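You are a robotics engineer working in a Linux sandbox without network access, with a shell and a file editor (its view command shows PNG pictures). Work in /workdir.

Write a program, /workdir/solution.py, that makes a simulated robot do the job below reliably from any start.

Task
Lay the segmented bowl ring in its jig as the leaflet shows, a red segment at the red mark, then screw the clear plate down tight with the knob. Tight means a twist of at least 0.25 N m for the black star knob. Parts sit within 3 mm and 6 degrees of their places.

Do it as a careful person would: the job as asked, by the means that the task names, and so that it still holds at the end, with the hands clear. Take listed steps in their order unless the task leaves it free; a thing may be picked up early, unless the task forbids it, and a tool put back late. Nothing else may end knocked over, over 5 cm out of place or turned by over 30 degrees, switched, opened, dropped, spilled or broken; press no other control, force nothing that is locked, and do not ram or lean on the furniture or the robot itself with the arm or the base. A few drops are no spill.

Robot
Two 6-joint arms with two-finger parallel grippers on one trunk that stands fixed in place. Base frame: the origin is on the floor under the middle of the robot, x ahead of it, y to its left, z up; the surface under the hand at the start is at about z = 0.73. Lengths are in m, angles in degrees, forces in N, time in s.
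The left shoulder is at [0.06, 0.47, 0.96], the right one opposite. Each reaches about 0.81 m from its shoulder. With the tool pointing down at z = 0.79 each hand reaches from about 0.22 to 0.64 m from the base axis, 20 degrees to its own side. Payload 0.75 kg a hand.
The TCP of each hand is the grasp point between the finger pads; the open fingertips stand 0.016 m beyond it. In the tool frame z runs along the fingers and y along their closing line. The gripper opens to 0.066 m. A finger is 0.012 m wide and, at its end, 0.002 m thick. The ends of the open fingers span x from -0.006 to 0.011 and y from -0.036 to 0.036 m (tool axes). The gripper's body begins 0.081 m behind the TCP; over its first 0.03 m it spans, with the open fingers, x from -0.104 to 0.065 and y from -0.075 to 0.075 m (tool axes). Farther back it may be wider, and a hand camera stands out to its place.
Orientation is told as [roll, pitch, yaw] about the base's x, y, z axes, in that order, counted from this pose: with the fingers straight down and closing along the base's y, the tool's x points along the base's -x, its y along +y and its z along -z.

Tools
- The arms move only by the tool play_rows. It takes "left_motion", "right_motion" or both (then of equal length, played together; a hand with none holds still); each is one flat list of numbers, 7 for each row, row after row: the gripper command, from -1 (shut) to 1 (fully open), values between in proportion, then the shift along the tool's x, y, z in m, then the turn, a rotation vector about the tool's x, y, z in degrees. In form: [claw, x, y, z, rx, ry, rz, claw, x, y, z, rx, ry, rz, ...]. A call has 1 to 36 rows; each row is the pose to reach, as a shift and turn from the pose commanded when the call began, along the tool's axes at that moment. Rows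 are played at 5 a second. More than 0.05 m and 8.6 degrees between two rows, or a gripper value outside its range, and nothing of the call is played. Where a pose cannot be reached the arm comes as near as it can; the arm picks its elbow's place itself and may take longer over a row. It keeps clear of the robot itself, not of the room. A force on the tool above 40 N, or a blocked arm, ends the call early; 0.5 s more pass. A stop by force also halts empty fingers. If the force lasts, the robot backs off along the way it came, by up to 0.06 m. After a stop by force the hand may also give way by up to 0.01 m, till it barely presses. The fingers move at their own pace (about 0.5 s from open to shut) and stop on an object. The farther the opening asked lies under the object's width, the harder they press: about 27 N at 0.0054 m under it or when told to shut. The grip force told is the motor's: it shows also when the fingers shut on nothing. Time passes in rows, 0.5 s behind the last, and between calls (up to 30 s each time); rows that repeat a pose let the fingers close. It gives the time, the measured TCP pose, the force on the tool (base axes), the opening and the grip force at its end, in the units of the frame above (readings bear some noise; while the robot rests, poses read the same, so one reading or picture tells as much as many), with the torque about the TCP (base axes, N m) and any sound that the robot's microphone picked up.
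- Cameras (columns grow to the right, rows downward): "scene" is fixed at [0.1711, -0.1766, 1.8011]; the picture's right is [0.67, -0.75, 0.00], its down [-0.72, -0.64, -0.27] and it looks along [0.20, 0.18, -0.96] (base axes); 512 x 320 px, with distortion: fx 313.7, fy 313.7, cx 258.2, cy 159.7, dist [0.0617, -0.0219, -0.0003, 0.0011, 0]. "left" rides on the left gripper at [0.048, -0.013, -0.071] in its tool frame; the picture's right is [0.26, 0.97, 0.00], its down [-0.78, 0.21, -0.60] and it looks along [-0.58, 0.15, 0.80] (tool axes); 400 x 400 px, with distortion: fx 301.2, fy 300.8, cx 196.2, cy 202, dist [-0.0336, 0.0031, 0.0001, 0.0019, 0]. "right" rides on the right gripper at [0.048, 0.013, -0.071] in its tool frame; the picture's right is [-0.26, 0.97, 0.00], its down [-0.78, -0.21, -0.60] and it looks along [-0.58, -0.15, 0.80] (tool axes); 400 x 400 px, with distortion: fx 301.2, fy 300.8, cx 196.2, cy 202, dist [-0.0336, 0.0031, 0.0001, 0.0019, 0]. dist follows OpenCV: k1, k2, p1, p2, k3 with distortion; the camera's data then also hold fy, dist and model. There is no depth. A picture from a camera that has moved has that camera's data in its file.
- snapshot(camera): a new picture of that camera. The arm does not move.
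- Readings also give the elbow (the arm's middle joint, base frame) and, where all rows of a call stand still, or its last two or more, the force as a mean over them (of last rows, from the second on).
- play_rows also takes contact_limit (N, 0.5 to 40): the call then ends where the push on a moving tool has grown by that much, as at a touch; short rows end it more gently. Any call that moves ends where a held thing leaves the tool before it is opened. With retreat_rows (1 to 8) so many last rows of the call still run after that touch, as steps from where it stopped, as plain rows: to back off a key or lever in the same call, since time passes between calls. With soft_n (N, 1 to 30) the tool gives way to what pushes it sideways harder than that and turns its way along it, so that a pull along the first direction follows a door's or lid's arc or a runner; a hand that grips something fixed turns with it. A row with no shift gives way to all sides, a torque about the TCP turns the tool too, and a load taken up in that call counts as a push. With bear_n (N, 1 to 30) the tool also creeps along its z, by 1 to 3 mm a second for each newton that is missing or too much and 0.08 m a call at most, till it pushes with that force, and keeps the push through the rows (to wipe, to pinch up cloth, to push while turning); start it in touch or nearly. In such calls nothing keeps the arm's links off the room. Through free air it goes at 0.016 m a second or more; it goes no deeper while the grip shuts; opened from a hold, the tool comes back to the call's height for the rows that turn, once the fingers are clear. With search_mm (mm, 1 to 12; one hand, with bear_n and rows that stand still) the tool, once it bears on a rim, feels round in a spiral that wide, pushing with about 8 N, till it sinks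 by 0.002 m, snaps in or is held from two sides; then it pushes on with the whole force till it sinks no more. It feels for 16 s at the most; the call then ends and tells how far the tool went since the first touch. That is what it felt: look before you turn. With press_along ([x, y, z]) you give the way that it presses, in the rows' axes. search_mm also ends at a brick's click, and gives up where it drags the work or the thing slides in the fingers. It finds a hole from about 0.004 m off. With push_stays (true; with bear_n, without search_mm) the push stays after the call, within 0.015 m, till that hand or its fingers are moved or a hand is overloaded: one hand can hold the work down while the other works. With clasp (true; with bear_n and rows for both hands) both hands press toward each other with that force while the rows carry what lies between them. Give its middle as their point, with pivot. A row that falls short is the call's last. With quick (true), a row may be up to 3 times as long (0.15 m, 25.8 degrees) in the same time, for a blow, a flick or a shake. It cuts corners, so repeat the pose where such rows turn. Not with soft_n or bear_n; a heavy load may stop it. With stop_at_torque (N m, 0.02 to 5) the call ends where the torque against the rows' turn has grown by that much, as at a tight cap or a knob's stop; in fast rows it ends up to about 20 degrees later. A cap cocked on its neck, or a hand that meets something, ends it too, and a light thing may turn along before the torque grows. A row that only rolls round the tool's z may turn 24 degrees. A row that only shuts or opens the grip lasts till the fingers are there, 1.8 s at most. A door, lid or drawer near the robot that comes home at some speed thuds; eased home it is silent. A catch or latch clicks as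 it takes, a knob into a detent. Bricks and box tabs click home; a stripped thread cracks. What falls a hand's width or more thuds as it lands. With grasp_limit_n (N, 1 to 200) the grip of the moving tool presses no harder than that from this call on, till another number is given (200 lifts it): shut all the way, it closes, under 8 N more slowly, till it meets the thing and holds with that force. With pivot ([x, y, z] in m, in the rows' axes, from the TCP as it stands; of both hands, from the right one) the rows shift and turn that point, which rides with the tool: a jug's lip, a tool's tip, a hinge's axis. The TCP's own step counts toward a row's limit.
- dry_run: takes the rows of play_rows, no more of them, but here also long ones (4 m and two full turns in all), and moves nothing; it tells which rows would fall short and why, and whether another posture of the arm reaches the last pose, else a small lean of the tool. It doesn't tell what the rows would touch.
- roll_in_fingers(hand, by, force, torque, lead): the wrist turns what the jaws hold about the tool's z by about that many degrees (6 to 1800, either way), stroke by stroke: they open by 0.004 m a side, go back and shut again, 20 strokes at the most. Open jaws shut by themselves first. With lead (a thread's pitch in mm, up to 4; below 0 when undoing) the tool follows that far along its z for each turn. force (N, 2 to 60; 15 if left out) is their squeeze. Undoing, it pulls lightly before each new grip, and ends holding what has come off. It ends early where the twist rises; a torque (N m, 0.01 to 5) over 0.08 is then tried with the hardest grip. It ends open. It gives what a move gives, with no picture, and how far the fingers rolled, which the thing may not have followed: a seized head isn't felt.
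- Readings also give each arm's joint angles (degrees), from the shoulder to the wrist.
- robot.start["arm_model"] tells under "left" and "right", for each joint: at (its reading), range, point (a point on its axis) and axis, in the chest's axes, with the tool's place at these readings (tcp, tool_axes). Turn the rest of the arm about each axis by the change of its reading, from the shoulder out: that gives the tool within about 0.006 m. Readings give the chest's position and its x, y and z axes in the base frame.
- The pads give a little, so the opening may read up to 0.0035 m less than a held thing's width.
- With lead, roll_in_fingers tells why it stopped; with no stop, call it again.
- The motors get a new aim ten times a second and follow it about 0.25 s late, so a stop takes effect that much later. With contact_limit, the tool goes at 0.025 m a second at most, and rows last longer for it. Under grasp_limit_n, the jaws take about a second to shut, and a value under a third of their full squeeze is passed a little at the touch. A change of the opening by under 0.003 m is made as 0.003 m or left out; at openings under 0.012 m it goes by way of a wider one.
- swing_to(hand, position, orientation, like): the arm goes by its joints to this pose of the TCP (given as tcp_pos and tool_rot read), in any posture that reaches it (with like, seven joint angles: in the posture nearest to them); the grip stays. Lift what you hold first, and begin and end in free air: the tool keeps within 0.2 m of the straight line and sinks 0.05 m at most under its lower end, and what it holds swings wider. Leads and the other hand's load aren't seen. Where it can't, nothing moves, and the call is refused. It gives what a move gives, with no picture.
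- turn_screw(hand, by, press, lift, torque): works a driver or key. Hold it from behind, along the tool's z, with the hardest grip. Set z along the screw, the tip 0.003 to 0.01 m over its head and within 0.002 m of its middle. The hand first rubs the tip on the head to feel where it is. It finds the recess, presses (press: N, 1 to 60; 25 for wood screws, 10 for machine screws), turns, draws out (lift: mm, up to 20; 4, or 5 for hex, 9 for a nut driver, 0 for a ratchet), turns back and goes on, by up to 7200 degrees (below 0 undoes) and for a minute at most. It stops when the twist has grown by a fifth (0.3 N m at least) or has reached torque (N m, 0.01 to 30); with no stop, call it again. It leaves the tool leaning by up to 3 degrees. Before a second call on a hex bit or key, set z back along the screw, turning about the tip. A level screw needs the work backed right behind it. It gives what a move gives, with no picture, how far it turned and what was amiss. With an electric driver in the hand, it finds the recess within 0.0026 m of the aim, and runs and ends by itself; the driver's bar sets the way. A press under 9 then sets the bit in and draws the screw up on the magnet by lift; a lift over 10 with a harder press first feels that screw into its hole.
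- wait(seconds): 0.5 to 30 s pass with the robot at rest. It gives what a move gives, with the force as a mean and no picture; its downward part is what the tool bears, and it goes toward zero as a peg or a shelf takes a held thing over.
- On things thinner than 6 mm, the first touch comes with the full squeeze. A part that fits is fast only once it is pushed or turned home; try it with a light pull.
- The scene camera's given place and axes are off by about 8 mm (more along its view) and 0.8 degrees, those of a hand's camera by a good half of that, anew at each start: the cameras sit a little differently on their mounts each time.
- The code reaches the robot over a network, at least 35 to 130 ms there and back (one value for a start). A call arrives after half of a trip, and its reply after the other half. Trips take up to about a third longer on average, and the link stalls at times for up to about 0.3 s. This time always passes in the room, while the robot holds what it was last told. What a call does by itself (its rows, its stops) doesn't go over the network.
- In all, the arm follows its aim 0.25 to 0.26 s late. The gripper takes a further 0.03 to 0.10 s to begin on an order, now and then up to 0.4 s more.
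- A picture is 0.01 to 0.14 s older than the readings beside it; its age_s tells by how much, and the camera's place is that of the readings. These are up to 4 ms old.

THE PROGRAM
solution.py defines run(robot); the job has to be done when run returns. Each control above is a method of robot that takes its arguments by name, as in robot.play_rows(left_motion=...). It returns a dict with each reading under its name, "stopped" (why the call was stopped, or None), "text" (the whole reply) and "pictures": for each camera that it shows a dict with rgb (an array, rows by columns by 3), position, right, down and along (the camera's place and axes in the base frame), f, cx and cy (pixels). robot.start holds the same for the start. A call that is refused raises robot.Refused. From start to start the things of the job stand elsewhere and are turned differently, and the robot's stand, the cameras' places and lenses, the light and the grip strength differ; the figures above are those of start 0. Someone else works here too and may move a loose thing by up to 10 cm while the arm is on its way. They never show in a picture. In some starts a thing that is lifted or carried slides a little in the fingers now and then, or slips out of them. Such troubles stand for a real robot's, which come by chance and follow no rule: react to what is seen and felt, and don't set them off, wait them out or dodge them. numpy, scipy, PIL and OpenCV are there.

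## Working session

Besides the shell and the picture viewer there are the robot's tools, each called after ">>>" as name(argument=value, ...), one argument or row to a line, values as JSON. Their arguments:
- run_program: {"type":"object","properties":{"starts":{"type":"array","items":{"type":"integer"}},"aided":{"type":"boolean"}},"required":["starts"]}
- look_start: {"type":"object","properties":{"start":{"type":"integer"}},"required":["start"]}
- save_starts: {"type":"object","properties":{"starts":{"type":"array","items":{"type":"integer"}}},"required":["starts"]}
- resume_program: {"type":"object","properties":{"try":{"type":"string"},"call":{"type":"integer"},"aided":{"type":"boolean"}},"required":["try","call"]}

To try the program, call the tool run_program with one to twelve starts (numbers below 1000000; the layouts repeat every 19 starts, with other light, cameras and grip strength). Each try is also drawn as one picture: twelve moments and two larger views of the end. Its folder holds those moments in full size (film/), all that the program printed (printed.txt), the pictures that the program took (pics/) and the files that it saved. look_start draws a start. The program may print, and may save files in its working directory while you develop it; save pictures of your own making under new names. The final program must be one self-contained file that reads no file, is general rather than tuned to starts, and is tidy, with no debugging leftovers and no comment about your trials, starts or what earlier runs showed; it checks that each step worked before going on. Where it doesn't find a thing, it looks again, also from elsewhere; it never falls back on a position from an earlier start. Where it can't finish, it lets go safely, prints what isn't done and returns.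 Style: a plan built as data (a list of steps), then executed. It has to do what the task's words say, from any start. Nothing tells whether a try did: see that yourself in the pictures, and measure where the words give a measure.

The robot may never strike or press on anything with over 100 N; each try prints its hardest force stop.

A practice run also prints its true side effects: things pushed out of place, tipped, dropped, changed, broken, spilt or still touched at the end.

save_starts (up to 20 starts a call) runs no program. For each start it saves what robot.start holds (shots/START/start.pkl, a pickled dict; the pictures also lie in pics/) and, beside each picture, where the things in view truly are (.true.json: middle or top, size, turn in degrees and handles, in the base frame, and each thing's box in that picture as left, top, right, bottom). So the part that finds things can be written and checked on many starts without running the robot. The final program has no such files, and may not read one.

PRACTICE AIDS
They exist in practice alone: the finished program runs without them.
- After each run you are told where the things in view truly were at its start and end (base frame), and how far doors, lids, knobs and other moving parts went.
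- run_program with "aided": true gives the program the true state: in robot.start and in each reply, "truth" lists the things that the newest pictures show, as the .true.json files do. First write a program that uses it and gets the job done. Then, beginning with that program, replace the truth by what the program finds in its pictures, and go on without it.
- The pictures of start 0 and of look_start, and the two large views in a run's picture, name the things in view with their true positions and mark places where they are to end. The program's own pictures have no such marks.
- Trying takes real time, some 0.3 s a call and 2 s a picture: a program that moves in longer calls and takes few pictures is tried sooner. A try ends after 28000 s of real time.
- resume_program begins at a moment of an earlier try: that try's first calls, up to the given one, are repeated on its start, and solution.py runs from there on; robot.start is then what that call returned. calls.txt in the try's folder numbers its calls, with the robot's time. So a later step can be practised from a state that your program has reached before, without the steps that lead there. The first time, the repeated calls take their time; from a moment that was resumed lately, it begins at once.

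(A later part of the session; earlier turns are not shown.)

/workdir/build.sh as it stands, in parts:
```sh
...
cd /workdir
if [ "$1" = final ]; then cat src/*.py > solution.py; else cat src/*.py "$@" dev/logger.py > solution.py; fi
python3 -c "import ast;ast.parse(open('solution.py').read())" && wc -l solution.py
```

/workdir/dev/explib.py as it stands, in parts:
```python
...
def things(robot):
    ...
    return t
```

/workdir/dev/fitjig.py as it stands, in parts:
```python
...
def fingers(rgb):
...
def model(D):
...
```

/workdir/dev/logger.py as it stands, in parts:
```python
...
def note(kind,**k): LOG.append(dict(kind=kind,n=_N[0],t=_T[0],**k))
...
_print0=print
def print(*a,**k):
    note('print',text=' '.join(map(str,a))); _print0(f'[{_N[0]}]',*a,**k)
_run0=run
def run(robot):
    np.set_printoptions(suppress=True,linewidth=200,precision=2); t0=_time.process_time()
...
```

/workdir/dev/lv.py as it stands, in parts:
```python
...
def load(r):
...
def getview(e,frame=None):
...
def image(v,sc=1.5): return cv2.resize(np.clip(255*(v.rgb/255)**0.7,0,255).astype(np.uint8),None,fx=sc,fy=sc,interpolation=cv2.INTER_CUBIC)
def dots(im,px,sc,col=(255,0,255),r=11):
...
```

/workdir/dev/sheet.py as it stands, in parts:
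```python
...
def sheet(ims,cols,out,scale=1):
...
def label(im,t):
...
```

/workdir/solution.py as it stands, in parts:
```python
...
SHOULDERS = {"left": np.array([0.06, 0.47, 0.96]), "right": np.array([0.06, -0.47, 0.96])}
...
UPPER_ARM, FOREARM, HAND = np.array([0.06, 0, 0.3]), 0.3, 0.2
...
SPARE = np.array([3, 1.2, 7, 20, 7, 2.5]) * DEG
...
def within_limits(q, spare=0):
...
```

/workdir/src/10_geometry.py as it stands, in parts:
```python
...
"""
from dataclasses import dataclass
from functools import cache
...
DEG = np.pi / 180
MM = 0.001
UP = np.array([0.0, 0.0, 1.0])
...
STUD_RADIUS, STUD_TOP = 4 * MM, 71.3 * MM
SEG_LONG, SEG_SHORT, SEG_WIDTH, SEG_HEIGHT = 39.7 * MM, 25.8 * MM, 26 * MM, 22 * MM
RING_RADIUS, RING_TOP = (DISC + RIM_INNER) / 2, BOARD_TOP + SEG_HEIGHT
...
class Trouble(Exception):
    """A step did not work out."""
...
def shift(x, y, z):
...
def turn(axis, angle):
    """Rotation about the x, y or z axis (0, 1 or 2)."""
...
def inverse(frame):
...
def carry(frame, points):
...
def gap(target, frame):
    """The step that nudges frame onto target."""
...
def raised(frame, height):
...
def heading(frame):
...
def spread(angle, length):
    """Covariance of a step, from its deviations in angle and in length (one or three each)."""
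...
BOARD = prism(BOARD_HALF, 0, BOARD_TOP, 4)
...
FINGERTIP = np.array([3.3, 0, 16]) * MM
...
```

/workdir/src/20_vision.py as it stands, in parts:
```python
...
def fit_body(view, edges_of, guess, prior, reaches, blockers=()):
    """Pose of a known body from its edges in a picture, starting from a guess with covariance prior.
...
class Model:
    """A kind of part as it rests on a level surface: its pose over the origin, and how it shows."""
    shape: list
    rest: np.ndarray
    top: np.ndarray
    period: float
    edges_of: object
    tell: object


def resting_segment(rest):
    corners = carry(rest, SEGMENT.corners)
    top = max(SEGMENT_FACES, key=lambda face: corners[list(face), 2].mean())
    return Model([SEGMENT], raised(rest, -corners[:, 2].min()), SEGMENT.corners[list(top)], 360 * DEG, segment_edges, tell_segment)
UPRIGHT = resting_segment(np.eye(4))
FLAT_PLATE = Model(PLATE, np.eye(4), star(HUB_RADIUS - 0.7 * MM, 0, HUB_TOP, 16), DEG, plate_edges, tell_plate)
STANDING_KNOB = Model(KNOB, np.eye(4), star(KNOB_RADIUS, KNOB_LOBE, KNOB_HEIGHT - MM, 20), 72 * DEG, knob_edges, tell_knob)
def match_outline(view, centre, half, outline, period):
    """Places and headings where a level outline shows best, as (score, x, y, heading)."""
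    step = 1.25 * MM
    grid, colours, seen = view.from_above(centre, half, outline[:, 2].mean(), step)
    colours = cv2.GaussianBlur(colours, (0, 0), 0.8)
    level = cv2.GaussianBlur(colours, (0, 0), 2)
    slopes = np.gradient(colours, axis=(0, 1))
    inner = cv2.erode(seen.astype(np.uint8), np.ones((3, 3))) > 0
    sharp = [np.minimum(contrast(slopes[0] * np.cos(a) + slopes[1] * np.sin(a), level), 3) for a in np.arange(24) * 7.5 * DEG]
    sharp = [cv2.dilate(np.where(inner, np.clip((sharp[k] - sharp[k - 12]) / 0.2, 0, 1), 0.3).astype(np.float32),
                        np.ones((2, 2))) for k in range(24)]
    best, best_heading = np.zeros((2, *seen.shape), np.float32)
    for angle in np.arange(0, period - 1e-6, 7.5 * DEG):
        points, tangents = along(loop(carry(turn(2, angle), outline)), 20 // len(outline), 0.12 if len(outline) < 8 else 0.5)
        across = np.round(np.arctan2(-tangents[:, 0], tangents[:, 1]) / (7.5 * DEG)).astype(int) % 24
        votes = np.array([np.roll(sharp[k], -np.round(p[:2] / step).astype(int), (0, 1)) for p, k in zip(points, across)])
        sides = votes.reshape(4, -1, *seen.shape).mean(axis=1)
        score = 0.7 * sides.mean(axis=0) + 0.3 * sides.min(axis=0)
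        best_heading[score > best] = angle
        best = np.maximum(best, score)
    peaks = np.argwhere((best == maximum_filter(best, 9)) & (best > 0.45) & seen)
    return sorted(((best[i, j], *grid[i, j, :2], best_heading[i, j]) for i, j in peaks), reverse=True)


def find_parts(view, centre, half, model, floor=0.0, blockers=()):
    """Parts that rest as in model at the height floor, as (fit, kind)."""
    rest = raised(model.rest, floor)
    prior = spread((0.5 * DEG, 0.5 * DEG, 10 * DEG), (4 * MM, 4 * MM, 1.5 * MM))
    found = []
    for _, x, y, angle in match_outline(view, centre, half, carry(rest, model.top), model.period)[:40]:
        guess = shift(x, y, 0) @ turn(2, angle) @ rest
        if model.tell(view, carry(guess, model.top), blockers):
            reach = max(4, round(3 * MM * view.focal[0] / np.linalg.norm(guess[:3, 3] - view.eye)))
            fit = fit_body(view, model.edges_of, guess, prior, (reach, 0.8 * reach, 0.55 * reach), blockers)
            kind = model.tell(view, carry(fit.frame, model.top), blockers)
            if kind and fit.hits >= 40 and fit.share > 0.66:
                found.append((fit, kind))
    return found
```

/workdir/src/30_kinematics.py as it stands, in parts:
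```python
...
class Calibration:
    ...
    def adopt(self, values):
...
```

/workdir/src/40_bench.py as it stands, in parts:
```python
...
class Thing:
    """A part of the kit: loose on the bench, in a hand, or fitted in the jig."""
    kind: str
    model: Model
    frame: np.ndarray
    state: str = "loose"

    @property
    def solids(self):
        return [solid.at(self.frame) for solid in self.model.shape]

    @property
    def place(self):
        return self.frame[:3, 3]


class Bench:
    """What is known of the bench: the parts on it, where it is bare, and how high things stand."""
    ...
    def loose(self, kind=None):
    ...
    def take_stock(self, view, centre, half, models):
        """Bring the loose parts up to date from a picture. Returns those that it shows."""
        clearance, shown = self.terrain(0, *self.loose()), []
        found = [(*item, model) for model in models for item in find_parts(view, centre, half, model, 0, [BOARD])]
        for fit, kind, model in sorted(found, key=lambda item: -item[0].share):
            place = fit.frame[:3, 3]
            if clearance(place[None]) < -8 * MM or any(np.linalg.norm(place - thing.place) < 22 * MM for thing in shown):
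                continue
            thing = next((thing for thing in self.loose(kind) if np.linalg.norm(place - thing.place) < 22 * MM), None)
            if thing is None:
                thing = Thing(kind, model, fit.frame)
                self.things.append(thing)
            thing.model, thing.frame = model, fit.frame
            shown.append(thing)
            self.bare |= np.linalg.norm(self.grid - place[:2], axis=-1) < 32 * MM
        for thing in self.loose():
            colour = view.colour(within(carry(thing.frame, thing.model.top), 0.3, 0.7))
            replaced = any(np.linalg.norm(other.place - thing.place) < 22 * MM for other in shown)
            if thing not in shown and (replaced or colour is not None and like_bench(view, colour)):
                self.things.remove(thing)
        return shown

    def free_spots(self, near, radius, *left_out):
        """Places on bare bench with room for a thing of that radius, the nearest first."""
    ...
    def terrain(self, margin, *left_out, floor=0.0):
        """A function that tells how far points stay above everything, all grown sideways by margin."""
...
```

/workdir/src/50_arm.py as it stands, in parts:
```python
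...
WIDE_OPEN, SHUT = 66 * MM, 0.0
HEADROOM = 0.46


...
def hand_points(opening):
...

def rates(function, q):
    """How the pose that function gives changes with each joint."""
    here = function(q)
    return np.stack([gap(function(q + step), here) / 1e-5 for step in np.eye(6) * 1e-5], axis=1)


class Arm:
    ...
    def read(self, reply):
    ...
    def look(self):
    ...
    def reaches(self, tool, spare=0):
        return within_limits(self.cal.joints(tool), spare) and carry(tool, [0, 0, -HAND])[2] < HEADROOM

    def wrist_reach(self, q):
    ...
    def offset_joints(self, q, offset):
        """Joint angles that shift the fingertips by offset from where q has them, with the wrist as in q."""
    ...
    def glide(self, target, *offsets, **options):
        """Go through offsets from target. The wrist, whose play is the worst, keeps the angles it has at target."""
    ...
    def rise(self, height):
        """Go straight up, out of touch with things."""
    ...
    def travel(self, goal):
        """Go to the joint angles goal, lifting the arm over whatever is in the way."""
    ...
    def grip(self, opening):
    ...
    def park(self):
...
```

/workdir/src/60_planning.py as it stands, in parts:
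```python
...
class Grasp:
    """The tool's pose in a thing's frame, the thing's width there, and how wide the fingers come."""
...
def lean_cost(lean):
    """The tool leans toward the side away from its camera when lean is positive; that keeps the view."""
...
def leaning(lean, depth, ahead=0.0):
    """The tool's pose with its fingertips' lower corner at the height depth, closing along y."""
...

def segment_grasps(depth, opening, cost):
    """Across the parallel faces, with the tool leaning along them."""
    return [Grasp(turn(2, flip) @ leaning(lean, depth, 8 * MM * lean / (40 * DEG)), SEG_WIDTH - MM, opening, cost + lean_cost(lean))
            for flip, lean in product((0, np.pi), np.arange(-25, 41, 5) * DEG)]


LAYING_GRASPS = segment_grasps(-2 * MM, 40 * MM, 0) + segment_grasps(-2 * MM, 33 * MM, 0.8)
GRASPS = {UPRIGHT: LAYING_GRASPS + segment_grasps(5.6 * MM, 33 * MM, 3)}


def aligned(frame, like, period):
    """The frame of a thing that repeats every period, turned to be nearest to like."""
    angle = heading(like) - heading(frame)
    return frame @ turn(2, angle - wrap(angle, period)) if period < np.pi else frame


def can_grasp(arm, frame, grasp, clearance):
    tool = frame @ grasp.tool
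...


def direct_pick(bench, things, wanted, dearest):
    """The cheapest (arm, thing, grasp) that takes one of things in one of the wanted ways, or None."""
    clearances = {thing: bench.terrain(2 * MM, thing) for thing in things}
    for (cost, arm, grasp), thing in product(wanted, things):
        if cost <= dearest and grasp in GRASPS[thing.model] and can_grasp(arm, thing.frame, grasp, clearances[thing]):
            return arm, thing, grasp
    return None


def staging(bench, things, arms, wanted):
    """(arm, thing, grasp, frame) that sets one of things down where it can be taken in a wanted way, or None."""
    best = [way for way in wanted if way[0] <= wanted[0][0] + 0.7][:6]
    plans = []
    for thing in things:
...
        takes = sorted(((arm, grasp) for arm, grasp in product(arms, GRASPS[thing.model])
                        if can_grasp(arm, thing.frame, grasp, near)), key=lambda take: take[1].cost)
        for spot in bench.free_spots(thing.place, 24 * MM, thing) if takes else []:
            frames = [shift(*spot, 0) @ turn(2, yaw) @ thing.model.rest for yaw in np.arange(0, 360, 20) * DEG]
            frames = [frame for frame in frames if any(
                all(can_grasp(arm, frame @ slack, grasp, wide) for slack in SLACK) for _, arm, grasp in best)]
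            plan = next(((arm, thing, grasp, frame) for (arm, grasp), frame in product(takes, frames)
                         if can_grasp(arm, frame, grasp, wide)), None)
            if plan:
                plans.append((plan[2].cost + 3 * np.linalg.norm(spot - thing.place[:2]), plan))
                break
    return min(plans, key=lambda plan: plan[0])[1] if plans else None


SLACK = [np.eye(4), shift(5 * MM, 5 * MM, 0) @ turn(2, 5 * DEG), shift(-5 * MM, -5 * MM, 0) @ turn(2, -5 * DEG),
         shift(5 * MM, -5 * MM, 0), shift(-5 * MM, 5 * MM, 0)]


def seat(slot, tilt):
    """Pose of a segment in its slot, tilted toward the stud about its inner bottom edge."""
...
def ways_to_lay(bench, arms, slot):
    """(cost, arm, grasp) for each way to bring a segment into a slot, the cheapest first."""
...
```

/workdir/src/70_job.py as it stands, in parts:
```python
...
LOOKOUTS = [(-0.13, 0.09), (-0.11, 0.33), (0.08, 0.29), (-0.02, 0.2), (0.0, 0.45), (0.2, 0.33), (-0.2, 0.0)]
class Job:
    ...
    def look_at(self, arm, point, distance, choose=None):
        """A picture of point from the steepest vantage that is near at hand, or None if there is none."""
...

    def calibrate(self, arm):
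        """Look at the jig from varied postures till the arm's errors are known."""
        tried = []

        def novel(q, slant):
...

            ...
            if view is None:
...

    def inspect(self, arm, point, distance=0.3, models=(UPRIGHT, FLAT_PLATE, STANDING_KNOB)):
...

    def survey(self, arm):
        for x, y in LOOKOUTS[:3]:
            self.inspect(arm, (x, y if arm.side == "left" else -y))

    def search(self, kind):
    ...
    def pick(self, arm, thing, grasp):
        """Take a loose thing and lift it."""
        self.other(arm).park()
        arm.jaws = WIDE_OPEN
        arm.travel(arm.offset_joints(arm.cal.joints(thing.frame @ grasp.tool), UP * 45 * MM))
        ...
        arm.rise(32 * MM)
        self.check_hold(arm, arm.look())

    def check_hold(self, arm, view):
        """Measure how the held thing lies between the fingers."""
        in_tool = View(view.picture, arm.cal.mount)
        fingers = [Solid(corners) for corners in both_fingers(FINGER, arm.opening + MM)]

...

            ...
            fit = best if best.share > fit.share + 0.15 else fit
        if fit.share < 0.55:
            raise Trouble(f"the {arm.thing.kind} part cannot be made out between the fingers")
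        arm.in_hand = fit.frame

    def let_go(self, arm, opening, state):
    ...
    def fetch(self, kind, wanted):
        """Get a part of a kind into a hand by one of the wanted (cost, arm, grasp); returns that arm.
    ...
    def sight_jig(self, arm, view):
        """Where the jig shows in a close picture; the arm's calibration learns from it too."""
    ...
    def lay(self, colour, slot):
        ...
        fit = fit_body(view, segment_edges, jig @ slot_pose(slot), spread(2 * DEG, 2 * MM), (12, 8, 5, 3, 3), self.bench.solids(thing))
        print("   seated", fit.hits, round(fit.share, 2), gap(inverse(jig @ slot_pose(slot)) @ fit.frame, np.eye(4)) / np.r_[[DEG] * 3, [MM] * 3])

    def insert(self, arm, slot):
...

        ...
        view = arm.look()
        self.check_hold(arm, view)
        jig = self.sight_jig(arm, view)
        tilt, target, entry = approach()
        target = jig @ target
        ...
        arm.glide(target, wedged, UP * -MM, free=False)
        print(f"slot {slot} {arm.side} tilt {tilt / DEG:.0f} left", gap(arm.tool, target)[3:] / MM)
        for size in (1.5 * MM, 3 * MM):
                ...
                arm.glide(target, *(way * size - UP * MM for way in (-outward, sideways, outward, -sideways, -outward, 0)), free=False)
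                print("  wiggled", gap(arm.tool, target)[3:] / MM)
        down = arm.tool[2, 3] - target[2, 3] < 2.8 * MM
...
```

```bash
cd /workdir; python3 - <<'EOF'
def sub(path, old, new, count=1):
    s=open(path).read(); assert s.count(old)>=1, (path, old[:60]); open(path,'w').write(s.replace(old,new,count))
# vision
s=open('src/20_vision.py').read()
a=s.index('def find_parts')
s=s[:a]+'''def find_parts(view, centre, half, model, floor=0.0, blockers=(), hints=()):
    """Parts that rest as in model at the height floor, as (fit, kind); hints are poses to try first."""
    rest = raised(model.rest, floor)
    prior = spread((0.5 * DEG, 0.5 * DEG, 10 * DEG), (4 * MM, 4 * MM, 1.5 * MM))
    matches = match_outline(view, centre, half, carry(rest, model.top), model.period)[:40]
    places = [(*hint[:2, 3], heading(hint @ inverse(rest))) for hint in hints] + [match[1:] for match in matches]
    found = []
    for (x, y, angle), doubt in product(places, (3 * MM, 5 * MM)):
        guess = shift(x, y, 0) @ turn(2, angle) @ rest
        known = any(fit.share > 0.85 and np.linalg.norm(gap(fit.frame, guess)[3:]) < 12 * MM for fit, _ in found)
        if not known and model.tell(view, carry(guess, model.top), blockers):
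            scale = view.focal[0] / np.linalg.norm(guess[:3, 3] - view.eye)
            fit = fit_body(view, model.edges_of, guess, prior,
                           np.maximum(np.array([doubt, 2.4 * MM, 1.6 * MM]) * scale, (4, 3, 2)), blockers)
            kind = model.tell(view, carry(fit.frame, model.top), blockers)
            if kind and fit.hits >= 38 and fit.share > 0.7:
                found.append((fit, kind))
    return found
'''
open('src/20_vision.py','w').write(s)
sub('src/20_vision.py','''    peaks = np.argwhere((best ==''','''    best += 0.02 * cv2.GaussianBlur(best, (0, 0), 1.5)
    peaks = np.argwhere((best ==''')
sub('src/20_vision.py','''    edges_of: object
    tell: object
''','''    edges_of: object
    tell: object

    @property
    def radius(self):
        return max(np.linalg.norm(solid.corners[:, :2], axis=1).max() for solid in self.shape)
''')
sub('src/40_bench.py','''        found = [(*item, model) for model in models for item in find_parts(view, centre, half, model, 0, [BOARD])]
''','''        found = [(*item, model) for model in models for item in find_parts(
            view, centre, half, model, 0, [BOARD], [thing.frame for thing in self.loose() if thing.model is model])]
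''')
sub('src/40_bench.py','''< 32 * MM
''','''< model.radius + 8 * MM
''')
sub('src/40_bench.py','''from xx''' if 0 else '''    state: str = "loose"
''','''    state: str = "loose"
    failures: list = field(default_factory=list)
''')
sub('src/10_geometry.py','import dataclass','import dataclass, field')
# arm
sub('src/50_arm.py','''        return within_limits(self.cal.joints(tool), spare) and carry(tool, [0, 0, -HAND])[2] < HEADROOM
''','''        """Whether the joints allow this pose, with the hand under the shelf and off the robot's body."""
        if not within_limits(self.cal.joints(tool), spare) or carry(tool, [0, 0, -HAND])[2] > HEADROOM:
            return False
        points = carry(self.cal.jig @ tool, HAND_HULL)
        on_trunk = (points[:, 0] < TRUNK_FRONT) & (points[:, 2] < TRUNK_TOP)
        return not (on_trunk | (np.linalg.norm((points - SHOULDERS[self.side])[:, :2], axis=1) < 0.11)).any()
''')
sub('src/50_arm.py','''HEADROOM = 0.46
''','''HEADROOM, TRUNK_FRONT, TRUNK_TOP = 0.46, 0.18, 0.849
''')
sub('src/50_arm.py','''def rates(function''','''HAND_HULL = hand_points(WIDE_OPEN)[::3]


def rates(function''')
s=open('src/60_planning.py').read()
a=s.index('def segment_grasps'); b=s.index('def aligned')
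s=s[:a]+'''def segment_grasps(depth, opening, cost):
    """Across the parallel faces, with the tool leaning along them."""
    return [Grasp(turn(2, yaw) @ leaning(lean, depth, 8 * MM * lean / (40 * DEG)), SEG_WIDTH - MM, opening, cost + lean_cost(lean))
            for yaw, lean in product((0, np.pi), np.arange(-25, 41, 5) * DEG)]


def end_grasps(depth, cost):
    """Across a segment's slanted ends; good enough to move it to a better place."""
    return [Grasp(turn(2, yaw) @ leaning(lean, depth), 34.5 * MM, 48 * MM, cost + lean_cost(lean))
            for yaw, lean in product((np.pi / 2, -np.pi / 2), np.arange(-25, 36, 5) * DEG)]


def round_grasps(depth, step, opening, cost):
    """Across the plate's hub or the knob's head."""
    return [Grasp(turn(2, np.pi / 2 + yaw) @ leaning(lean, depth), 37 * MM, opening, cost + 3 * lean_cost(lean))
            for yaw, lean in product(np.arange(0, 360, step) * DEG, np.arange(-20, 36, 5) * DEG)]


LAYING_GRASPS = segment_grasps(-2 * MM, 40 * MM, 0) + segment_grasps(-2 * MM, 33 * MM, 0.8)
GRASPS = {UPRIGHT: LAYING_GRASPS + segment_grasps(5.6 * MM, 33 * MM, 3) + end_grasps(-3 * MM, 4) + end_grasps(5.6 * MM, 7),
          FLAT_PLATE: round_grasps(7.5 * MM, 20, 56 * MM, 0),
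          STANDING_KNOB: round_grasps(11 * MM, 36, 56 * MM, 0) + round_grasps(16.6 * MM, 36, 48 * MM, 3)}


'''+s[b:]
a=s.index('def can_grasp'); b=s.index('SLACK = [')
s=s[:a]+'''def can_grasp(arm, frame, grasp, clearance):
    tool = frame @ grasp.tool
    return arm.reaches(tool) and clearance(carry(tool, hand_points(grasp.opening))) > 1.2 * MM


def can_take(arm, thing, grasp, clearance):
    """As can_grasp, but not in a way that has failed twice on this thing."""
    alike = [arm is other and np.linalg.norm(gap(grasp.tool, tried.tool)[:3]) < 12 * DEG for other, tried in thing.failures]
    return grasp in GRASPS[thing.model] and sum(alike) < 2 and can_grasp(arm, thing.frame, grasp, clearance)


def direct_pick(bench, things, wanted, dearest):
    """The cheapest (arm, thing, grasp) that takes one of things in one of the wanted ways, or None."""
    clearances = {thing: bench.terrain(2 * MM, thing) for thing in things}
    return next(((arm, thing, grasp) for (cost, arm, grasp), thing in product(wanted, things)
                 if cost <= dearest and can_take(arm, thing, grasp, clearances[thing])), None)


def staging(bench, things, arms, wanted):
    """(arm, thing, grasp, frame) that sets one of things down where it can be taken in a wanted way, or None."""
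    best = [way for way in wanted if way[0] <= wanted[0][0] + 0.7][:6]
    plans = []
    for thing in things:
        near, wide = bench.terrain(2 * MM, thing), bench.terrain(10 * MM, thing)
        takes = sorted(((arm, grasp) for arm, grasp in product(arms, GRASPS[thing.model])
                        if can_take(arm, thing, grasp, near)), key=lambda take: take[1].cost)
        for spot in bench.free_spots(thing.place, thing.model.radius, thing) if takes else []:
            frames = [shift(*spot, 0) @ turn(2, yaw) @ thing.model.rest for yaw in np.arange(0, 360, 20) * DEG]
            frames = [frame for frame in frames if any(
                all(can_grasp(arm, frame @ slack, grasp, wide) for slack in SLACK) for _, arm, grasp in best)]
            plan = next(((arm, thing, grasp, frame) for (arm, grasp), frame in product(takes, frames)
                         if can_grasp(arm, frame, grasp, wide)), None)
            if plan:
                plans.append((plan[2].cost + 3 * np.linalg.norm(spot - thing.place[:2]), plan))
                break
    return min(plans, key=lambda plan: plan[0])[1] if plans else None


'''+s[b:]
s+='''

def on_stud(arm, tool, height, spare=0):
    """Pose on the stud, at that height, for a round thing with the tool so placed on it, or None.

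    Of all headings, that in the middle of those that the arm reaches.
    """
    yaws = np.arange(0, 360, 10) * DEG
    frames = [shift(0, 0, height) @ turn(2, yaw) for yaw in yaws]
    joints = [arm.cal.joints(frame @ tool) for frame in frames]
    ranks = [(q[1] + 0.02 * abs(q[5]), k) for k, q in enumerate(joints) if arm.reaches(frames[k] @ tool, spare)]
    return frames[min(ranks)[1]] if ranks else None


def ways_to_centre(arms, model, height):
    """(cost, arm, grasp) for each way to bring the plate or the knob onto the stud, the cheapest first."""
    costs = {grasp.cost: grasp for grasp in GRASPS[model]}
    fine = {(arm, cost) for arm, (cost, grasp) in product(arms, costs.items()) if on_stud(arm, grasp.tool, height, -SPARE / 2) is not None}
    return sorted(((grasp.cost, arm, grasp) for arm, grasp in product(arms, GRASPS[model]) if (arm, grasp.cost) in fine), key=lambda way: way[0])
'''
open('src/60_planning.py','w').write(s)

s=open('src/70_job.py').read()
s=s.replace('''        """Take a loose thing and lift it."""
''','''        """Take a loose thing and lift it."""
        thing.failures.append((arm, grasp))
''')
s=s.replace('''        self.check_hold(arm, arm.look())

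    def check_hold(self, arm, view):
        """Measure how the held thing lies between the fingers."""''','''        self.check_hold(arm, arm.look())
        thing.failures.clear()

    def check_hold(self, arm, view):
        """Measure how the held thing lies between the fingers. Tells whether it could be made out."""''')
s=s.replace('''        if fit.share < 0.55:
            raise Trouble(f"the {arm.thing.kind} part cannot be made out between the fingers")
        arm.in_hand = fit.frame
''','''        if fit.share > 0.55:
            arm.in_hand = fit.frame
        return fit.share > 0.55
''')
s=s.replace('''        self.check_hold(arm, view)
        jig = self.sight_jig(arm, view)
''','''        if not self.check_hold(arm, view):
            raise Trouble(f"the {arm.thing.kind} segment cannot be made out between the fingers")
        jig = self.sight_jig(arm, view)
''')
s=s.replace('''        print(f"slot {slot}''','''        debug(f"slot {slot}''').replace('print("  wiggled"','debug("  wiggled"').replace('print("   seated"','debug("   seated"')
s=s.replace('''    def calibrate(self, arm):
        """Look at the jig from varied postures till the arm's errors are known."""
        tried = []
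''','''    def calibrate(self, side):
        """Look at the jig from varied postures till the arm's errors are known."""
        arm, tried = self.arms[side == "left"], []
''')
s=s.replace('''    def survey(self, arm):
        for x, y in LOOKOUTS[:3]:
            self.inspect(arm, (x, y if arm.side == "left" else -y))
''','''    def survey(self, side):
        for x, y in LOOKOUTS[:3]:
            self.inspect(self.arms[side == "left"], (x, y if side == "left" else -y))
''')
s+='''
    # ------------------------------------------------------------ the clamp

    def onto_stud(self, arm, height):
        """Bring the hole of the held thing over the stud and down to that height."""
        def aim():
            frame = on_stud(arm, inverse(arm.in_hand), height, SPARE / 2)
            if frame is None:
                raise Trouble(f"the {arm.thing.kind} cannot be brought to the stud as it is held")
            return frame @ inverse(arm.in_hand)

        tip = UP * (STUD_TOP - height)
        arm.travel(arm.offset_joints(arm.cal.joints(aim()), tip + UP * 24 * MM))
        for lift in (16 * MM, 10 * MM):
            arm.glide(aim(), tip + UP * lift)
            view = arm.look()
            self.check_hold(arm, view)
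            jig = self.sight_jig(arm, view)
        target = jig @ aim()
        arm.glide(target, tip + UP * 4 * MM)
        debug("over", gap(arm.tool, target)[3:] / MM - tip / MM)
        arm.glide(target, tip - UP * 6 * MM, free=False)
        debug("in", gap(arm.tool, target)[3:] / MM - tip / MM)
        arm.look()
        return target

    def lay_plate(self):
        arm = self.fetch("plate", ways_to_centre(self.arms, FLAT_PLATE, RING_TOP))
        target = self.onto_stud(arm, RING_TOP)
        arm.glide(target, UP * 12 * MM, free=False)
        debug("mid", gap(arm.tool, target)[3:] / MM)
        arm.glide(target, UP * -MM, free=False)
        debug("down", gap(arm.tool, target)[3:] / MM)
        arm.look()
        self.let_go(arm, 56 * MM, "fitted")
        arm.look()

    # ------------------------------------------------------------ getting out of trouble

    def recover(self):
        """Lift the hands out of touch and empty them."""
        for arm in self.arms:
            if arm.cal.sightings and carry(arm.tool, FINGERTIP)[2] < 0.09:
                arm.rise(40 * MM)
            if arm.thing:
                if arm.opening < 12 * MM:
                    debug("LOST", arm.thing.kind)
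                    self.bench.things.remove(arm.thing)
                    arm.thing = None
                    arm.grip(WIDE_OPEN)
                    self.look_at(arm, (0, 0), 0.25)
                else:
                    raise NotImplementedError

    def attempt(self, action, *arguments):
        for _ in range(TRIES):
            try:
                return action(self, *arguments)
            except Trouble as trouble:
                print("Trying again:", trouble)
                self.recover()
        raise Trouble("too many tries failed")


TRIES = 6
PLAN = [
    ("find the jig", Job.find_jig),
    *[step for side in ("right", "left") for step in [(f"calibrate the {side} arm", Job.calibrate, side),
                                                      (f"survey the {side} half of the bench", Job.survey, side)]],
    *[(f"lay a {colour} segment in slot {slot}", Job.lay, colour, slot)
      for colour, slots in [("red", (0, 4, 8)), ("dark", (6, 2, 10)), ("pale", (7, 5, 9, 3, 11, 1))] for slot in slots],
    ("lay the plate on the ring", Job.lay_plate),
]


def run(robot):
    job = Job(robot)
    for index, (title, *step) in enumerate(PLAN):
        try:
            job.attempt(*step)
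        except Trouble as trouble:
            print(f"Gave up ({trouble}). Not done:", "; ".join(title for title, *_ in PLAN[index:]))
            break
    for arm in job.arms:
        arm.park()
'''
open('src/70_job.py','w').write(s)

# logger: debug + checkpoints
s=open('dev/logger.py').read()
s=s.replace('''_run0=run
''','''def debug(*a): note('print',text=' '.join(map(str,a)))
import io as _io, zlib as _zl
def _shared():
    d={k:v for k,v in globals().items() if isinstance(v,(type,Model)) and getattr(v,'__module__',None) in (Job.__module__,None) and not k.startswith('_')}
    return d
class _Pk(_pk.Pickler):
    def persistent_id(s,o):
        if isinstance(o,_Proxy): return 'robot'
        if isinstance(o,Grasp): return 'grasp'
        if isinstance(o,(type,Model)): return next((k for k,v in _shared().items() if v is o),None)
def _dump(job):
    b=_io.BytesIO(); grid=job.bench.grid; job.bench.grid=None
    try: _Pk(b,2).dump(job.__dict__)
    finally: job.bench.grid=grid
    return _zl.compress(b.getvalue())
def _restore(job,data,robot):
    class U(_pk.Unpickler):
        def persistent_load(s,k): return robot if k=='robot' else LAYING_GRASPS[0] if k=='grasp' else globals()[k]
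    job.__dict__.update(U(_io.BytesIO(_zl.decompress(data))).load()); job.bench.grid=Bench().grid
_attempt0=Job.attempt
def _attempt(s,action,*a):
    try: note('step',name=action.__name__,args=a,state=_dump(s))
    except Exception as e: _print0('no checkpoint',e)
    return _attempt0(s,action,*a)
Job.attempt=_attempt
if 'RESUME' in globals():
    Job.__init__=lambda s,robot:_restore(s,RESUME[0],robot)
    PLAN=PLAN[next(i for i,p in enumerate(PLAN) if (p[1].__name__,tuple(p[2:]))==RESUME[1]):]; _N[0]=RESUME[2]
_run0=run
''')
open('dev/logger.py','w').write(s)
EOF
cat > dev/resume.py <<'EOF'
# resume.py RUN step-substring [as-step-name] : writes dev/state.py ; then ./build.sh dev/state.py
import sys,pickle,glob,subprocess
d=sorted(glob.glob(f'/workdir/runs/{sys.argv[1]}*'))[-1]; L=pickle.load(open(d+'/log.pkl','rb'))
e=[e for e in L['log'] if e['kind']=='step' and sys.argv[2] in f"{e['name']}{e['args']}"][0]
name=(sys.argv[3],()) if len(sys.argv)>3 and sys.argv[3]!='-' else (e['name'],e['args'])
open('/workdir/dev/state.py','w').write(f"\nRESUME=({e['state']!r},{name!r},{e['n']})\n")
subprocess.run(['/workdir/build.sh',*sys.argv[4:],'dev/state.py']); print(d.split('/')[-1],'call',e['n'])
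EOF
./build.sh
```

```text
1505 solution.py
```

>>> run_program(
  starts=[10,1,2],
  aided=true,
)

```text
start 10: the program ran to its end; ended at 311 s after 108 calls; force stops 0; side effects: ring red is still touched; picture: runs/016_start10/film.png
truly, at the start (base frame, m): red segment middle [0.343, 0.082, 0.741], turned 5.0 degrees; pale segment middle [0.358, -0.303, 0.741], turned -135.0 degrees; dark segment middle [0.221, 0.086, 0.741], turned 135.0 degrees; pale segment middle [0.358, -0.23, 0.741], turned 16.0 degrees; red segment middle [0.411, -0.43, 0.741], turned -179.0 degrees; pale segment middle [0.333, 0.242, 0.741], turned -84.0 degrees; dark segment middle [0.252, -0.202, 0.741], turned -148.0 degrees; pale segment middle [0.241, 0.161, 0.741], turned -64.0 degrees; red segment middle [0.252, -0.455, 0.741], turned 65.0 degrees; pale segment middle [0.333, 0.181, 0.741], turned -74.0 degrees; dark segment middle [0.343, -0.367, 0.741], turned 47.0 degrees; pale segment middle [0.281, 0.019, 0.741], turned 179.0 degrees; clear press plate middle [0.468, 0.083, 0.742], turned -85.0 degrees; black star knob middle [0.489, -0.349, 0.742], turned -139.0 degrees; hardwood dowel middle [0.655, -0.177, 1.274], turned -90.0 degrees; timber offcut middle [0.65, -0.115, 1.277], turned -85.0 degrees
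truly, at the end (base frame, m): red segment middle [0.443, -0.049, 0.829], turned 150.0 degrees; pale segment middle [0.358, -0.303, 0.741], turned -135.0 degrees; dark segment middle [0.221, 0.086, 0.741], turned 135.0 degrees; pale segment middle [0.358, -0.23, 0.741], turned 16.0 degrees; red segment middle [0.353, -0.1, 0.756], turned -90.0 degrees; pale segment middle [0.333, 0.242, 0.741], turned -84.0 degrees; dark segment middle [0.252, -0.202, 0.741], turned -148.0 degrees; pale segment middle [0.241, 0.161, 0.741], turned -64.0 degrees; red segment middle [0.446, -0.153, 0.756], turned 30.0 degrees; pale segment middle [0.333, 0.181, 0.741], turned -74.0 degrees; pale segment middle [0.281, 0.019, 0.741], turned 179.0 degrees; clear press plate middle [0.468, 0.083, 0.742], turned -85.0 degrees; black star knob middle [0.489, -0.349, 0.742], turned -139.0 degrees; ring leaflet middle [0.684, -0.1, 0.863], turned -90.0 degrees; dark wooden button middle [0.315, 0.48, 0.749], turned -90.0 degrees; brass cap nut middle [0.315, 0.525, 0.758], turned -90.0 degrees
[107] Trying again: the red segment cannot be laid as it is held
7, in attempt
    return action(self, *arguments)
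  File "solution.py", line 1298, in lay
    if not any(self.insert(arm, slot) for _ in range(3)):
           ~~~^^^^^^^^^^^^^^^^^^^^^^^^^^^^^^^^^^^^^^^^^^
  File "solution.py", line 1298, in <genexpr>
    if not any(self.insert(arm, slot) for _ in range(3)):
               ~~~~~~~~~~~^^^^^^^^^^^
  File "solution.py", line 1323, in insert
    tilt, target, entry = approach()
                          ~~~~~~~~^^
  File "solution.py", line 1313, in approach
    raise Trouble(f"the {arm.thing.kind} segment cannot be laid as it is held")
<run_path>.Trouble: the red segment cannot be laid as it is held

During handling of the above exception, another exception occurred:

Traceback (most recent call last):
  File "solution.py", line 1501, in run
    try: _run0(_Proxy(robot))
         ~~~~~^^^^^^^^^^^^^^^
  File "solution.py", line 1419, in run
    job.attempt(*step)
    ~~~~~~~~~~~^^^^^^^
  File "solution.py", line 1493, in _attempt
    return _attempt0(s,action,*a)
  File "solution.py", line 1400, in attempt
    self.recover()
    ~~~~~~~~~~~~^^
  File "solution.py", line 1392, in recover
    raise NotImplementedError
NotImplementedError

calls 108 t 311.1 cpu 17

start 1: the program ran to its end; ended at 445 s after 181 calls; force stops 0; side effects: ring pale is still touched; picture: runs/016_start1/film.png
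truly, at the start (base frame, m): red segment middle [0.38, 0.241, 0.741], turned -134.0 degrees; pale segment middle [0.404, -0.244, 0.741], turned 80.0 degrees; dark segment middle [0.285, -0.012, 0.741], turned 150.0 degrees; pale segment middle [0.328, -0.231, 0.741], turned 175.0 degrees; red segment middle [0.406, -0.348, 0.741], turned 41.0 degrees; pale segment middle [0.291, 0.358, 0.741], turned 16.0 degrees; dark segment middle [0.252, -0.256, 0.741], turned -157.0 degrees; pale segment middle [0.25, 0.157, 0.741], turned -5.0 degrees; red segment middle [0.256, -0.413, 0.741], turned 157.0 degrees; pale segment middle [0.313, 0.238, 0.741], turned -138.0 degrees; dark segment middle [0.303, -0.331, 0.741], turned -88.0 degrees; pale segment middle [0.297, 0.092, 0.741], turned -165.0 degrees; clear press plate middle [0.549, 0.249, 0.742], turned 108.0 degrees; black star knob middle [0.468, -0.263, 0.742], turned 63.0 degrees; timber offcut middle [0.65, 0.19, 1.28], turned -94.0 degrees; timber offcut middle [0.65, 0.105, 1.282], turned -91.0 degrees
truly, at the end (base frame, m): red segment middle [0.447, 0.003, 0.756], turned 150.0 degrees; pale segment middle [0.473, -0.017, 0.828], turned 120.0 degrees; dark segment middle [0.477, -0.05, 0.756], turned 90.0 degrees; pale segment middle [0.328, -0.231, 0.741], turned 175.0 degrees; red segment middle [0.353, -0.051, 0.756], turned -90.0 degrees; pale segment middle [0.291, 0.358, 0.741], turned 16.0 degrees; dark segment middle [0.384, 0.003, 0.756], turned -150.0 degrees; pale segment middle [0.25, 0.157, 0.741], turned -5.0 degrees; pale segment middle [0.313, 0.238, 0.741], turned -138.0 degrees; dark segment middle [0.384, -0.104, 0.756], turned -30.0 degrees; pale segment middle [0.297, 0.092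, 0.741], turned -165.0 degrees; clear press plate middle [0.549, 0.249, 0.742], turned 108.0 degrees; black star knob middle [0.468, -0.263, 0.742], turned 63.0 degrees; ring leaflet middle [0.634, -0.082, 0.863], turned -90.0 degrees; dark wooden button middle [0.315, 0.53, 0.749], turned -90.0 degrees; brass cap nut middle [0.315, 0.575, 0.758], turned -90.0 degrees
[180] Trying again: the pale segment cannot be laid as it is held
, in attempt
    return action(self, *arguments)
  File "solution.py", line 1298, in lay
    if not any(self.insert(arm, slot) for _ in range(3)):
           ~~~^^^^^^^^^^^^^^^^^^^^^^^^^^^^^^^^^^^^^^^^^^
  File "solution.py", line 1298, in <genexpr>
    if not any(self.insert(arm, slot) for _ in range(3)):
               ~~~~~~~~~~~^^^^^^^^^^^
  File "solution.py", line 1323, in insert
    tilt, target, entry = approach()
                          ~~~~~~~~^^
  File "solution.py", line 1313, in approach
    raise Trouble(f"the {arm.thing.kind} segment cannot be laid as it is held")
<run_path>.Trouble: the pale segment cannot be laid as it is held

During handling of the above exception, another exception occurred:

Traceback (most recent call last):
  File "solution.py", line 1501, in run
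    try: _run0(_Proxy(robot))
         ~~~~~^^^^^^^^^^^^^^^
  File "solution.py", line 1419, in run
    job.attempt(*step)
    ~~~~~~~~~~~^^^^^^^
  File "solution.py", line 1493, in _attempt
    return _attempt0(s,action,*a)
  File "solution.py", line 1400, in attempt
    self.recover()
    ~~~~~~~~~~~~^^
  File "solution.py", line 1392, in recover
    raise NotImplementedError
NotImplementedError

calls 181 t 444.8 cpu 22

start 2: the program ran to its end; ended at 326 s after 109 calls; force stops 0; side effects: ring red is still touched; picture: runs/016_start2/film.png
truly, at the start (base frame, m): red segment middle [0.362, 0.147, 0.741], turned -96.0 degrees; pale segment middle [0.291, -0.206, 0.741], turned -124.0 degrees; dark segment middle [0.302, -0.13, 0.741], turned -111.0 degrees; pale segment middle [0.421, -0.233, 0.741], turned -116.0 degrees; red segment middle [0.385, -0.423, 0.741], turned 135.0 degrees; pale segment middle [0.403, 0.301, 0.741], turned -2.0 degrees; dark segment middle [0.349, -0.251, 0.741], turned -68.0 degrees; pale segment middle [0.288, 0.2, 0.741], turned 171.0 degrees; red segment middle [0.291, -0.441, 0.741], turned -50.0 degrees; pale segment middle [0.288, 0.116, 0.741], turned -80.0 degrees; dark segment middle [0.502, -0.405, 0.741], turned -122.0 degrees; pale segment middle [0.336, 0.043, 0.741], turned -116.0 degrees; clear press plate middle [0.543, 0.186, 0.742], turned -111.0 degrees; black star knob middle [0.457, -0.308, 0.742], turned 135.0 degrees; ring leaflet middle [0.668, -0.176, 0.863], turned -90.0 degrees; timber offcut middle [0.7, -0.115, 1.277], turned -85.0 degrees
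truly, at the end (base frame, m): red segment middle [0.495, -0.051, 0.822], turned 150.0 degrees; pale segment middle [0.291, -0.206, 0.741], turned -124.0 degrees; dark segment middle [0.302, -0.13, 0.741], turned -111.0 degrees; pale segment middle [0.421, -0.233, 0.741], turned -116.0 degrees; red segment middle [0.496, -0.154, 0.756], turned 30.0 degrees; dark segment middle [0.349, -0.251, 0.741], turned -68.0 degrees; pale segment middle [0.288, 0.2, 0.741], turned 171.0 degrees; red segment middle [0.403, -0.1, 0.756], turned -90.0 degrees; pale segment middle [0.288, 0.116, 0.741], turned -80.0 degrees; dark segment middle [0.502, -0.405, 0.741], turned -122.0 degrees; pale segment middle [0.336, 0.043, 0.741], turned -116.0 degrees; clear press plate middle [0.543, 0.186, 0.742], turned -111.0 degrees; black star knob middle [0.457, -0.308, 0.742], turned 135.0 degrees; ring leaflet middle [0.668, -0.176, 0.863], turned -90.0 degrees
[108] Trying again: the red segment cannot be laid as it is held
7, in attempt
    return action(self, *arguments)
  File "solution.py", line 1298, in lay
    if not any(self.insert(arm, slot) for _ in range(3)):
           ~~~^^^^^^^^^^^^^^^^^^^^^^^^^^^^^^^^^^^^^^^^^^
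  File "solution.py", line 1298, in <genexpr>
    if not any(self.insert(arm, slot) for _ in range(3)):
               ~~~~~~~~~~~^^^^^^^^^^^
  File "solution.py", line 1323, in insert
    tilt, target, entry = approach()
                          ~~~~~~~~^^
  File "solution.py", line 1313, in approach
    raise Trouble(f"the {arm.thing.kind} segment cannot be laid as it is held")
<run_path>.Trouble: the red segment cannot be laid as it is held

During handling of the above exception, another exception occurred:

Traceback (most recent call last):
  File "solution.py", line 1501, in run
    try: _run0(_Proxy(robot))
         ~~~~~^^^^^^^^^^^^^^^
  File "solution.py", line 1419, in run
    job.attempt(*step)
    ~~~~~~~~~~~^^^^^^^
  File "solution.py", line 1493, in _attempt
    return _attempt0(s,action,*a)
  File "solution.py", line 1400, in attempt
    self.recover()
    ~~~~~~~~~~~~^^
  File "solution.py", line 1392, in recover
    raise NotImplementedError
NotImplementedError

calls 109 t 326.0 cpu 17
```

```bash
cd /workdir/dev; cat >> lv.py <<'EOF'
def job_at(L,sub):
    import io,zlib
    e=[e for e in L['log'] if e['kind']=='step' and sub in f"{e['name']}{e['args']}"][0]
    class U(pickle.Unpickler):
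        def persistent_load(s,k): return None if k=='robot' else LAYING_GRASPS[0] if k=='grasp' else globals()[k]
    job=Job.__new__(Job); job.__dict__.update(U(io.BytesIO(zlib.decompress(e['state']))).load()); job.bench.grid=Bench().grid; return job
EOF
python3 - <<'EOF'
from lv import *
for r,st,slot in (('016_start10',"'red', 8",8),('016_start1',"'pale', 7",7),('016_start2',"'red', 8",8)):
    L=load(r); job=job_at(L,st)
    fs=[f for f in L['log'] if f['kind']=='fit' and 'check_hold' in f['who']][-2:]
    for f in fs: print(f['n'],f['hits'],f['share'],gap(f['frame'],f['guess'])/U)
    arm=job.arms[1]; arm.cal.adopt(list(L['looks'].values())[-1]['cal'])
    print([(round(c,2),a.side,round(np.arccos(-g.tool[2,2])/DEG)) for c,a,g in ways_to_lay(job.bench,job.arms,slot)[:4]])
    tool=inverse(fs[-1]['frame'])
    pts=hand_points(SEG_WIDTH+11*MM); pts=pts[pts[:,2]<-8*MM]
    for t in (0,2,4,8):
        T=seat(slot,t*DEG)@tool; W=carry(T,pts); cl=job.bench.terrain(4*MM); k=np.argmin([cl(p[None]) for p in W])
        print(t,arm.cal.joints(T)/DEG,arm.reaches(T,SPARE/2),cl(W)/MM,pts[k]/MM,W[k]/MM)
EOF
```

```text
107 18 0.34615384615384615 [-0.6 -2.1  0.7 -0.2  0.   0.6]
107 44 0.4835164835164835 [ 1.2  1.6  0.3 -1.8 -0.2 -2.3]
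[(np.float64(0.0), 'right', 0), (np.float64(0.0), 'right', 0), (np.float64(0.04), 'right', 5), (np.float64(0.04), 'right', 5)]
0 [-53.2  77.8  10.7   4.7  92.8 -18.3] False 32.54926834368814 [ 13.9 -33.3 -12.6] [ 6.3 28.9 53.5]
2 [-53.9  77.8  10.7   6.5  93.6 -18.8] False 31.798140200332455 [ 13.9 -33.3 -12.6] [ 5.7 27.8 52.8]
4 [-54.5  77.8  10.7   8.4  94.4 -19.4] False 12.728218700753219 [  6.7 -48.  -46. ] [ 2.4  8.  84. ]
8 [-55.7  77.9  10.7  12.   96.1 -20.3] False 9.659954784329127 [ 10.2 -48.  -46. ] [-2.8  5.9 81. ]Traceback (most recent call last):
  File "<stdin>", line 3, in <module>
  File "/workdir/dev/lv.py", line 52, in job_at
    e=[e for e in L['log'] if e['kind']=='step' and sub in f"{e['name']}{e['args']}"][0]
      ~~~~~~~~~~~~~~~~~~~~~~~~~~~~~~~~~~~~~~~~~~~~~~~~~~~~~~~~~~~~~~~~~~~~~~~~~~~~~~~^^^
IndexError: list index out of range
```

```bash
cd /workdir/dev; python3 lv.py 016_start10 103 108 | grep -v " 0\.[0-4][0-9] d" | cut -c1-150;  python3 - <<'EOF'
from lv import *
ims=[]
for r in ('016_start10','016_start1/','016_start2'):
    L=load(r.strip('/')) if r[-1]!='/' else load('s1')
    for n in list(L['looks'])[-2:]:
        e=L['looks'][n]; v=getview(e); im=image(v,1.4)
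        fs=[f for f in L['log'] if f['kind']=='fit' and f['n']==n and 'check_hold' in f['who']]
        dots(im,fs[0]['pts'],1.4,(0,255,255)); b=max(fs,key=lambda f:f['share']); dots(im,b['pts'],1.4)
        print(r,n,fs[0]['share'],b['share'],gap(b['frame'],fs[0]['guess'])/U)
        ims.append(label(im,f'{r} {n}'))
sheet(ims[::2]+ims[1::2],3,'a.png')
EOF
```

```text
103 r rise<pick<fetch<lay                    at [-68.4 183.2  40.9] miss [-0.3  0.3 -0.2  0.2 -0.4 -2.1] 
104 r LOOK pick<fetch<lay<attempt open 24.8
104   fit segment_edges fitted<check_hold<pick<fe 46 0.88 d [-0.  -0.1  0.1  0.5  0.  -0.6]
106 r travel<insert<lay<attempt              at [27.1 53.9 58.3] miss [-0.1  0.2 -0.  -1.8 -0.9  0.8] 
107 r LOOK insert<lay<attempt<run open 24.8
107   fit segment_edges fitted<check_hold<insert< 39 0.75 d [-0.  -0.1  0.1  0.2  0.1 -0.3]
107   fit segment_edges fitted<check_hold<insert< 47 0.90 d [-0.2 -2.8  0.1 -0.4  0.1 -0. ]
107   fit segment_edges fitted<check_hold<insert< 43 0.83 d [ 0.2  3.6  0.  -1.9  0.1  0.7]
107   fit segment_edges fitted<check_hold<insert< 36 0.69 d [ -0.4 -11.6   0.2   1.    0.2  -1.2]
107   fit segment_edges fitted<check_hold<insert< 46 0.88 d [-0.2 -4.5  0.  -0.9  0.1 -4.5]
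107   fit segment_edges fitted<check_hold<insert< 43 0.83 d [ 0.1  3.4 -0.  -2.   0.  -4.1]
107   fit segment_edges fitted<check_hold<insert< 48 0.53 d [ 0.5 -6.2  0.5  1.4 -0.  -3.2]
107   fit segment_edges fitted<check_hold<insert< 46 0.88 d [-0.1 -5.1  0.   4.   0.1  0.4]
107   fit segment_edges fitted<check_hold<insert< 42 0.81 d [ 0.2  1.3 -0.   2.7  0.   0.7]
107   fit segment_edges fitted<check_hold<insert< 53 0.58 d [ 0.  -0.9  0.5  1.8 -0.   2.9]
107   fit segment_edges fitted<check_hold<insert< 45 0.87 d [-0.2 -6.1 -0.   3.7  0.1 -4.3]
107   fit segment_edges fitted<check_hold<insert< 43 0.83 d [ 0.2  1.6 -0.1  2.6  0.  -4.1]
107   fit segment_edges fitted<check_hold<insert< 57 0.63 d [-0.1  0.2  0.5  1.4 -0.  -1.4]
107   fit segment_edges fitted<check_hold<insert< 28 0.54 d [-0.1  2.4  0.2 -1.7  0.1  1.8]
107   fit jig_edges sight_jig<insert<lay<atte 85 0.98 d [ 0.1  0.3 -0.   0.3  0.1  0.1]
107   fit jig_edges sight_jig<insert<lay<atte 85 0.99 d [ 0.   0.  -0.   0.2  0.1 -0. ]
107 PRINT Trying again: the red segment cannot be laid as it is held
108 r rise<recover<attempt<run               at [26.5 52.5 96.9] miss [-0.3  0.1  0.  -0.5 -1.4 -1.2] 
016_start10 104 0.8846153846153846 0.8846153846153846 [-0.  -0.1  0.1  0.5  0.  -0.6]
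016_start10 107 0.75 0.9038461538461539 [-0.2 -2.8  0.1 -0.4  0.1 -0. ]
016_start1/ 178 0.7115384615384616 0.7884615384615384 [ 0.  -5.2 -0.  -1.6  0.1  1.7]
016_start1/ 180 0.6153846153846154 0.8431372549019608 [  0.7 -11.5  -0.5  -0.6   0.2  -0.5]
016_start2 106 0.88 0.88 [-0.1  0.  -0.1  0.4 -0.4  1.3]
016_start2 108 0.5208333333333334 1.0 [ 0.7  5.8  0.1 -0.3 -0.1  3. ]
```

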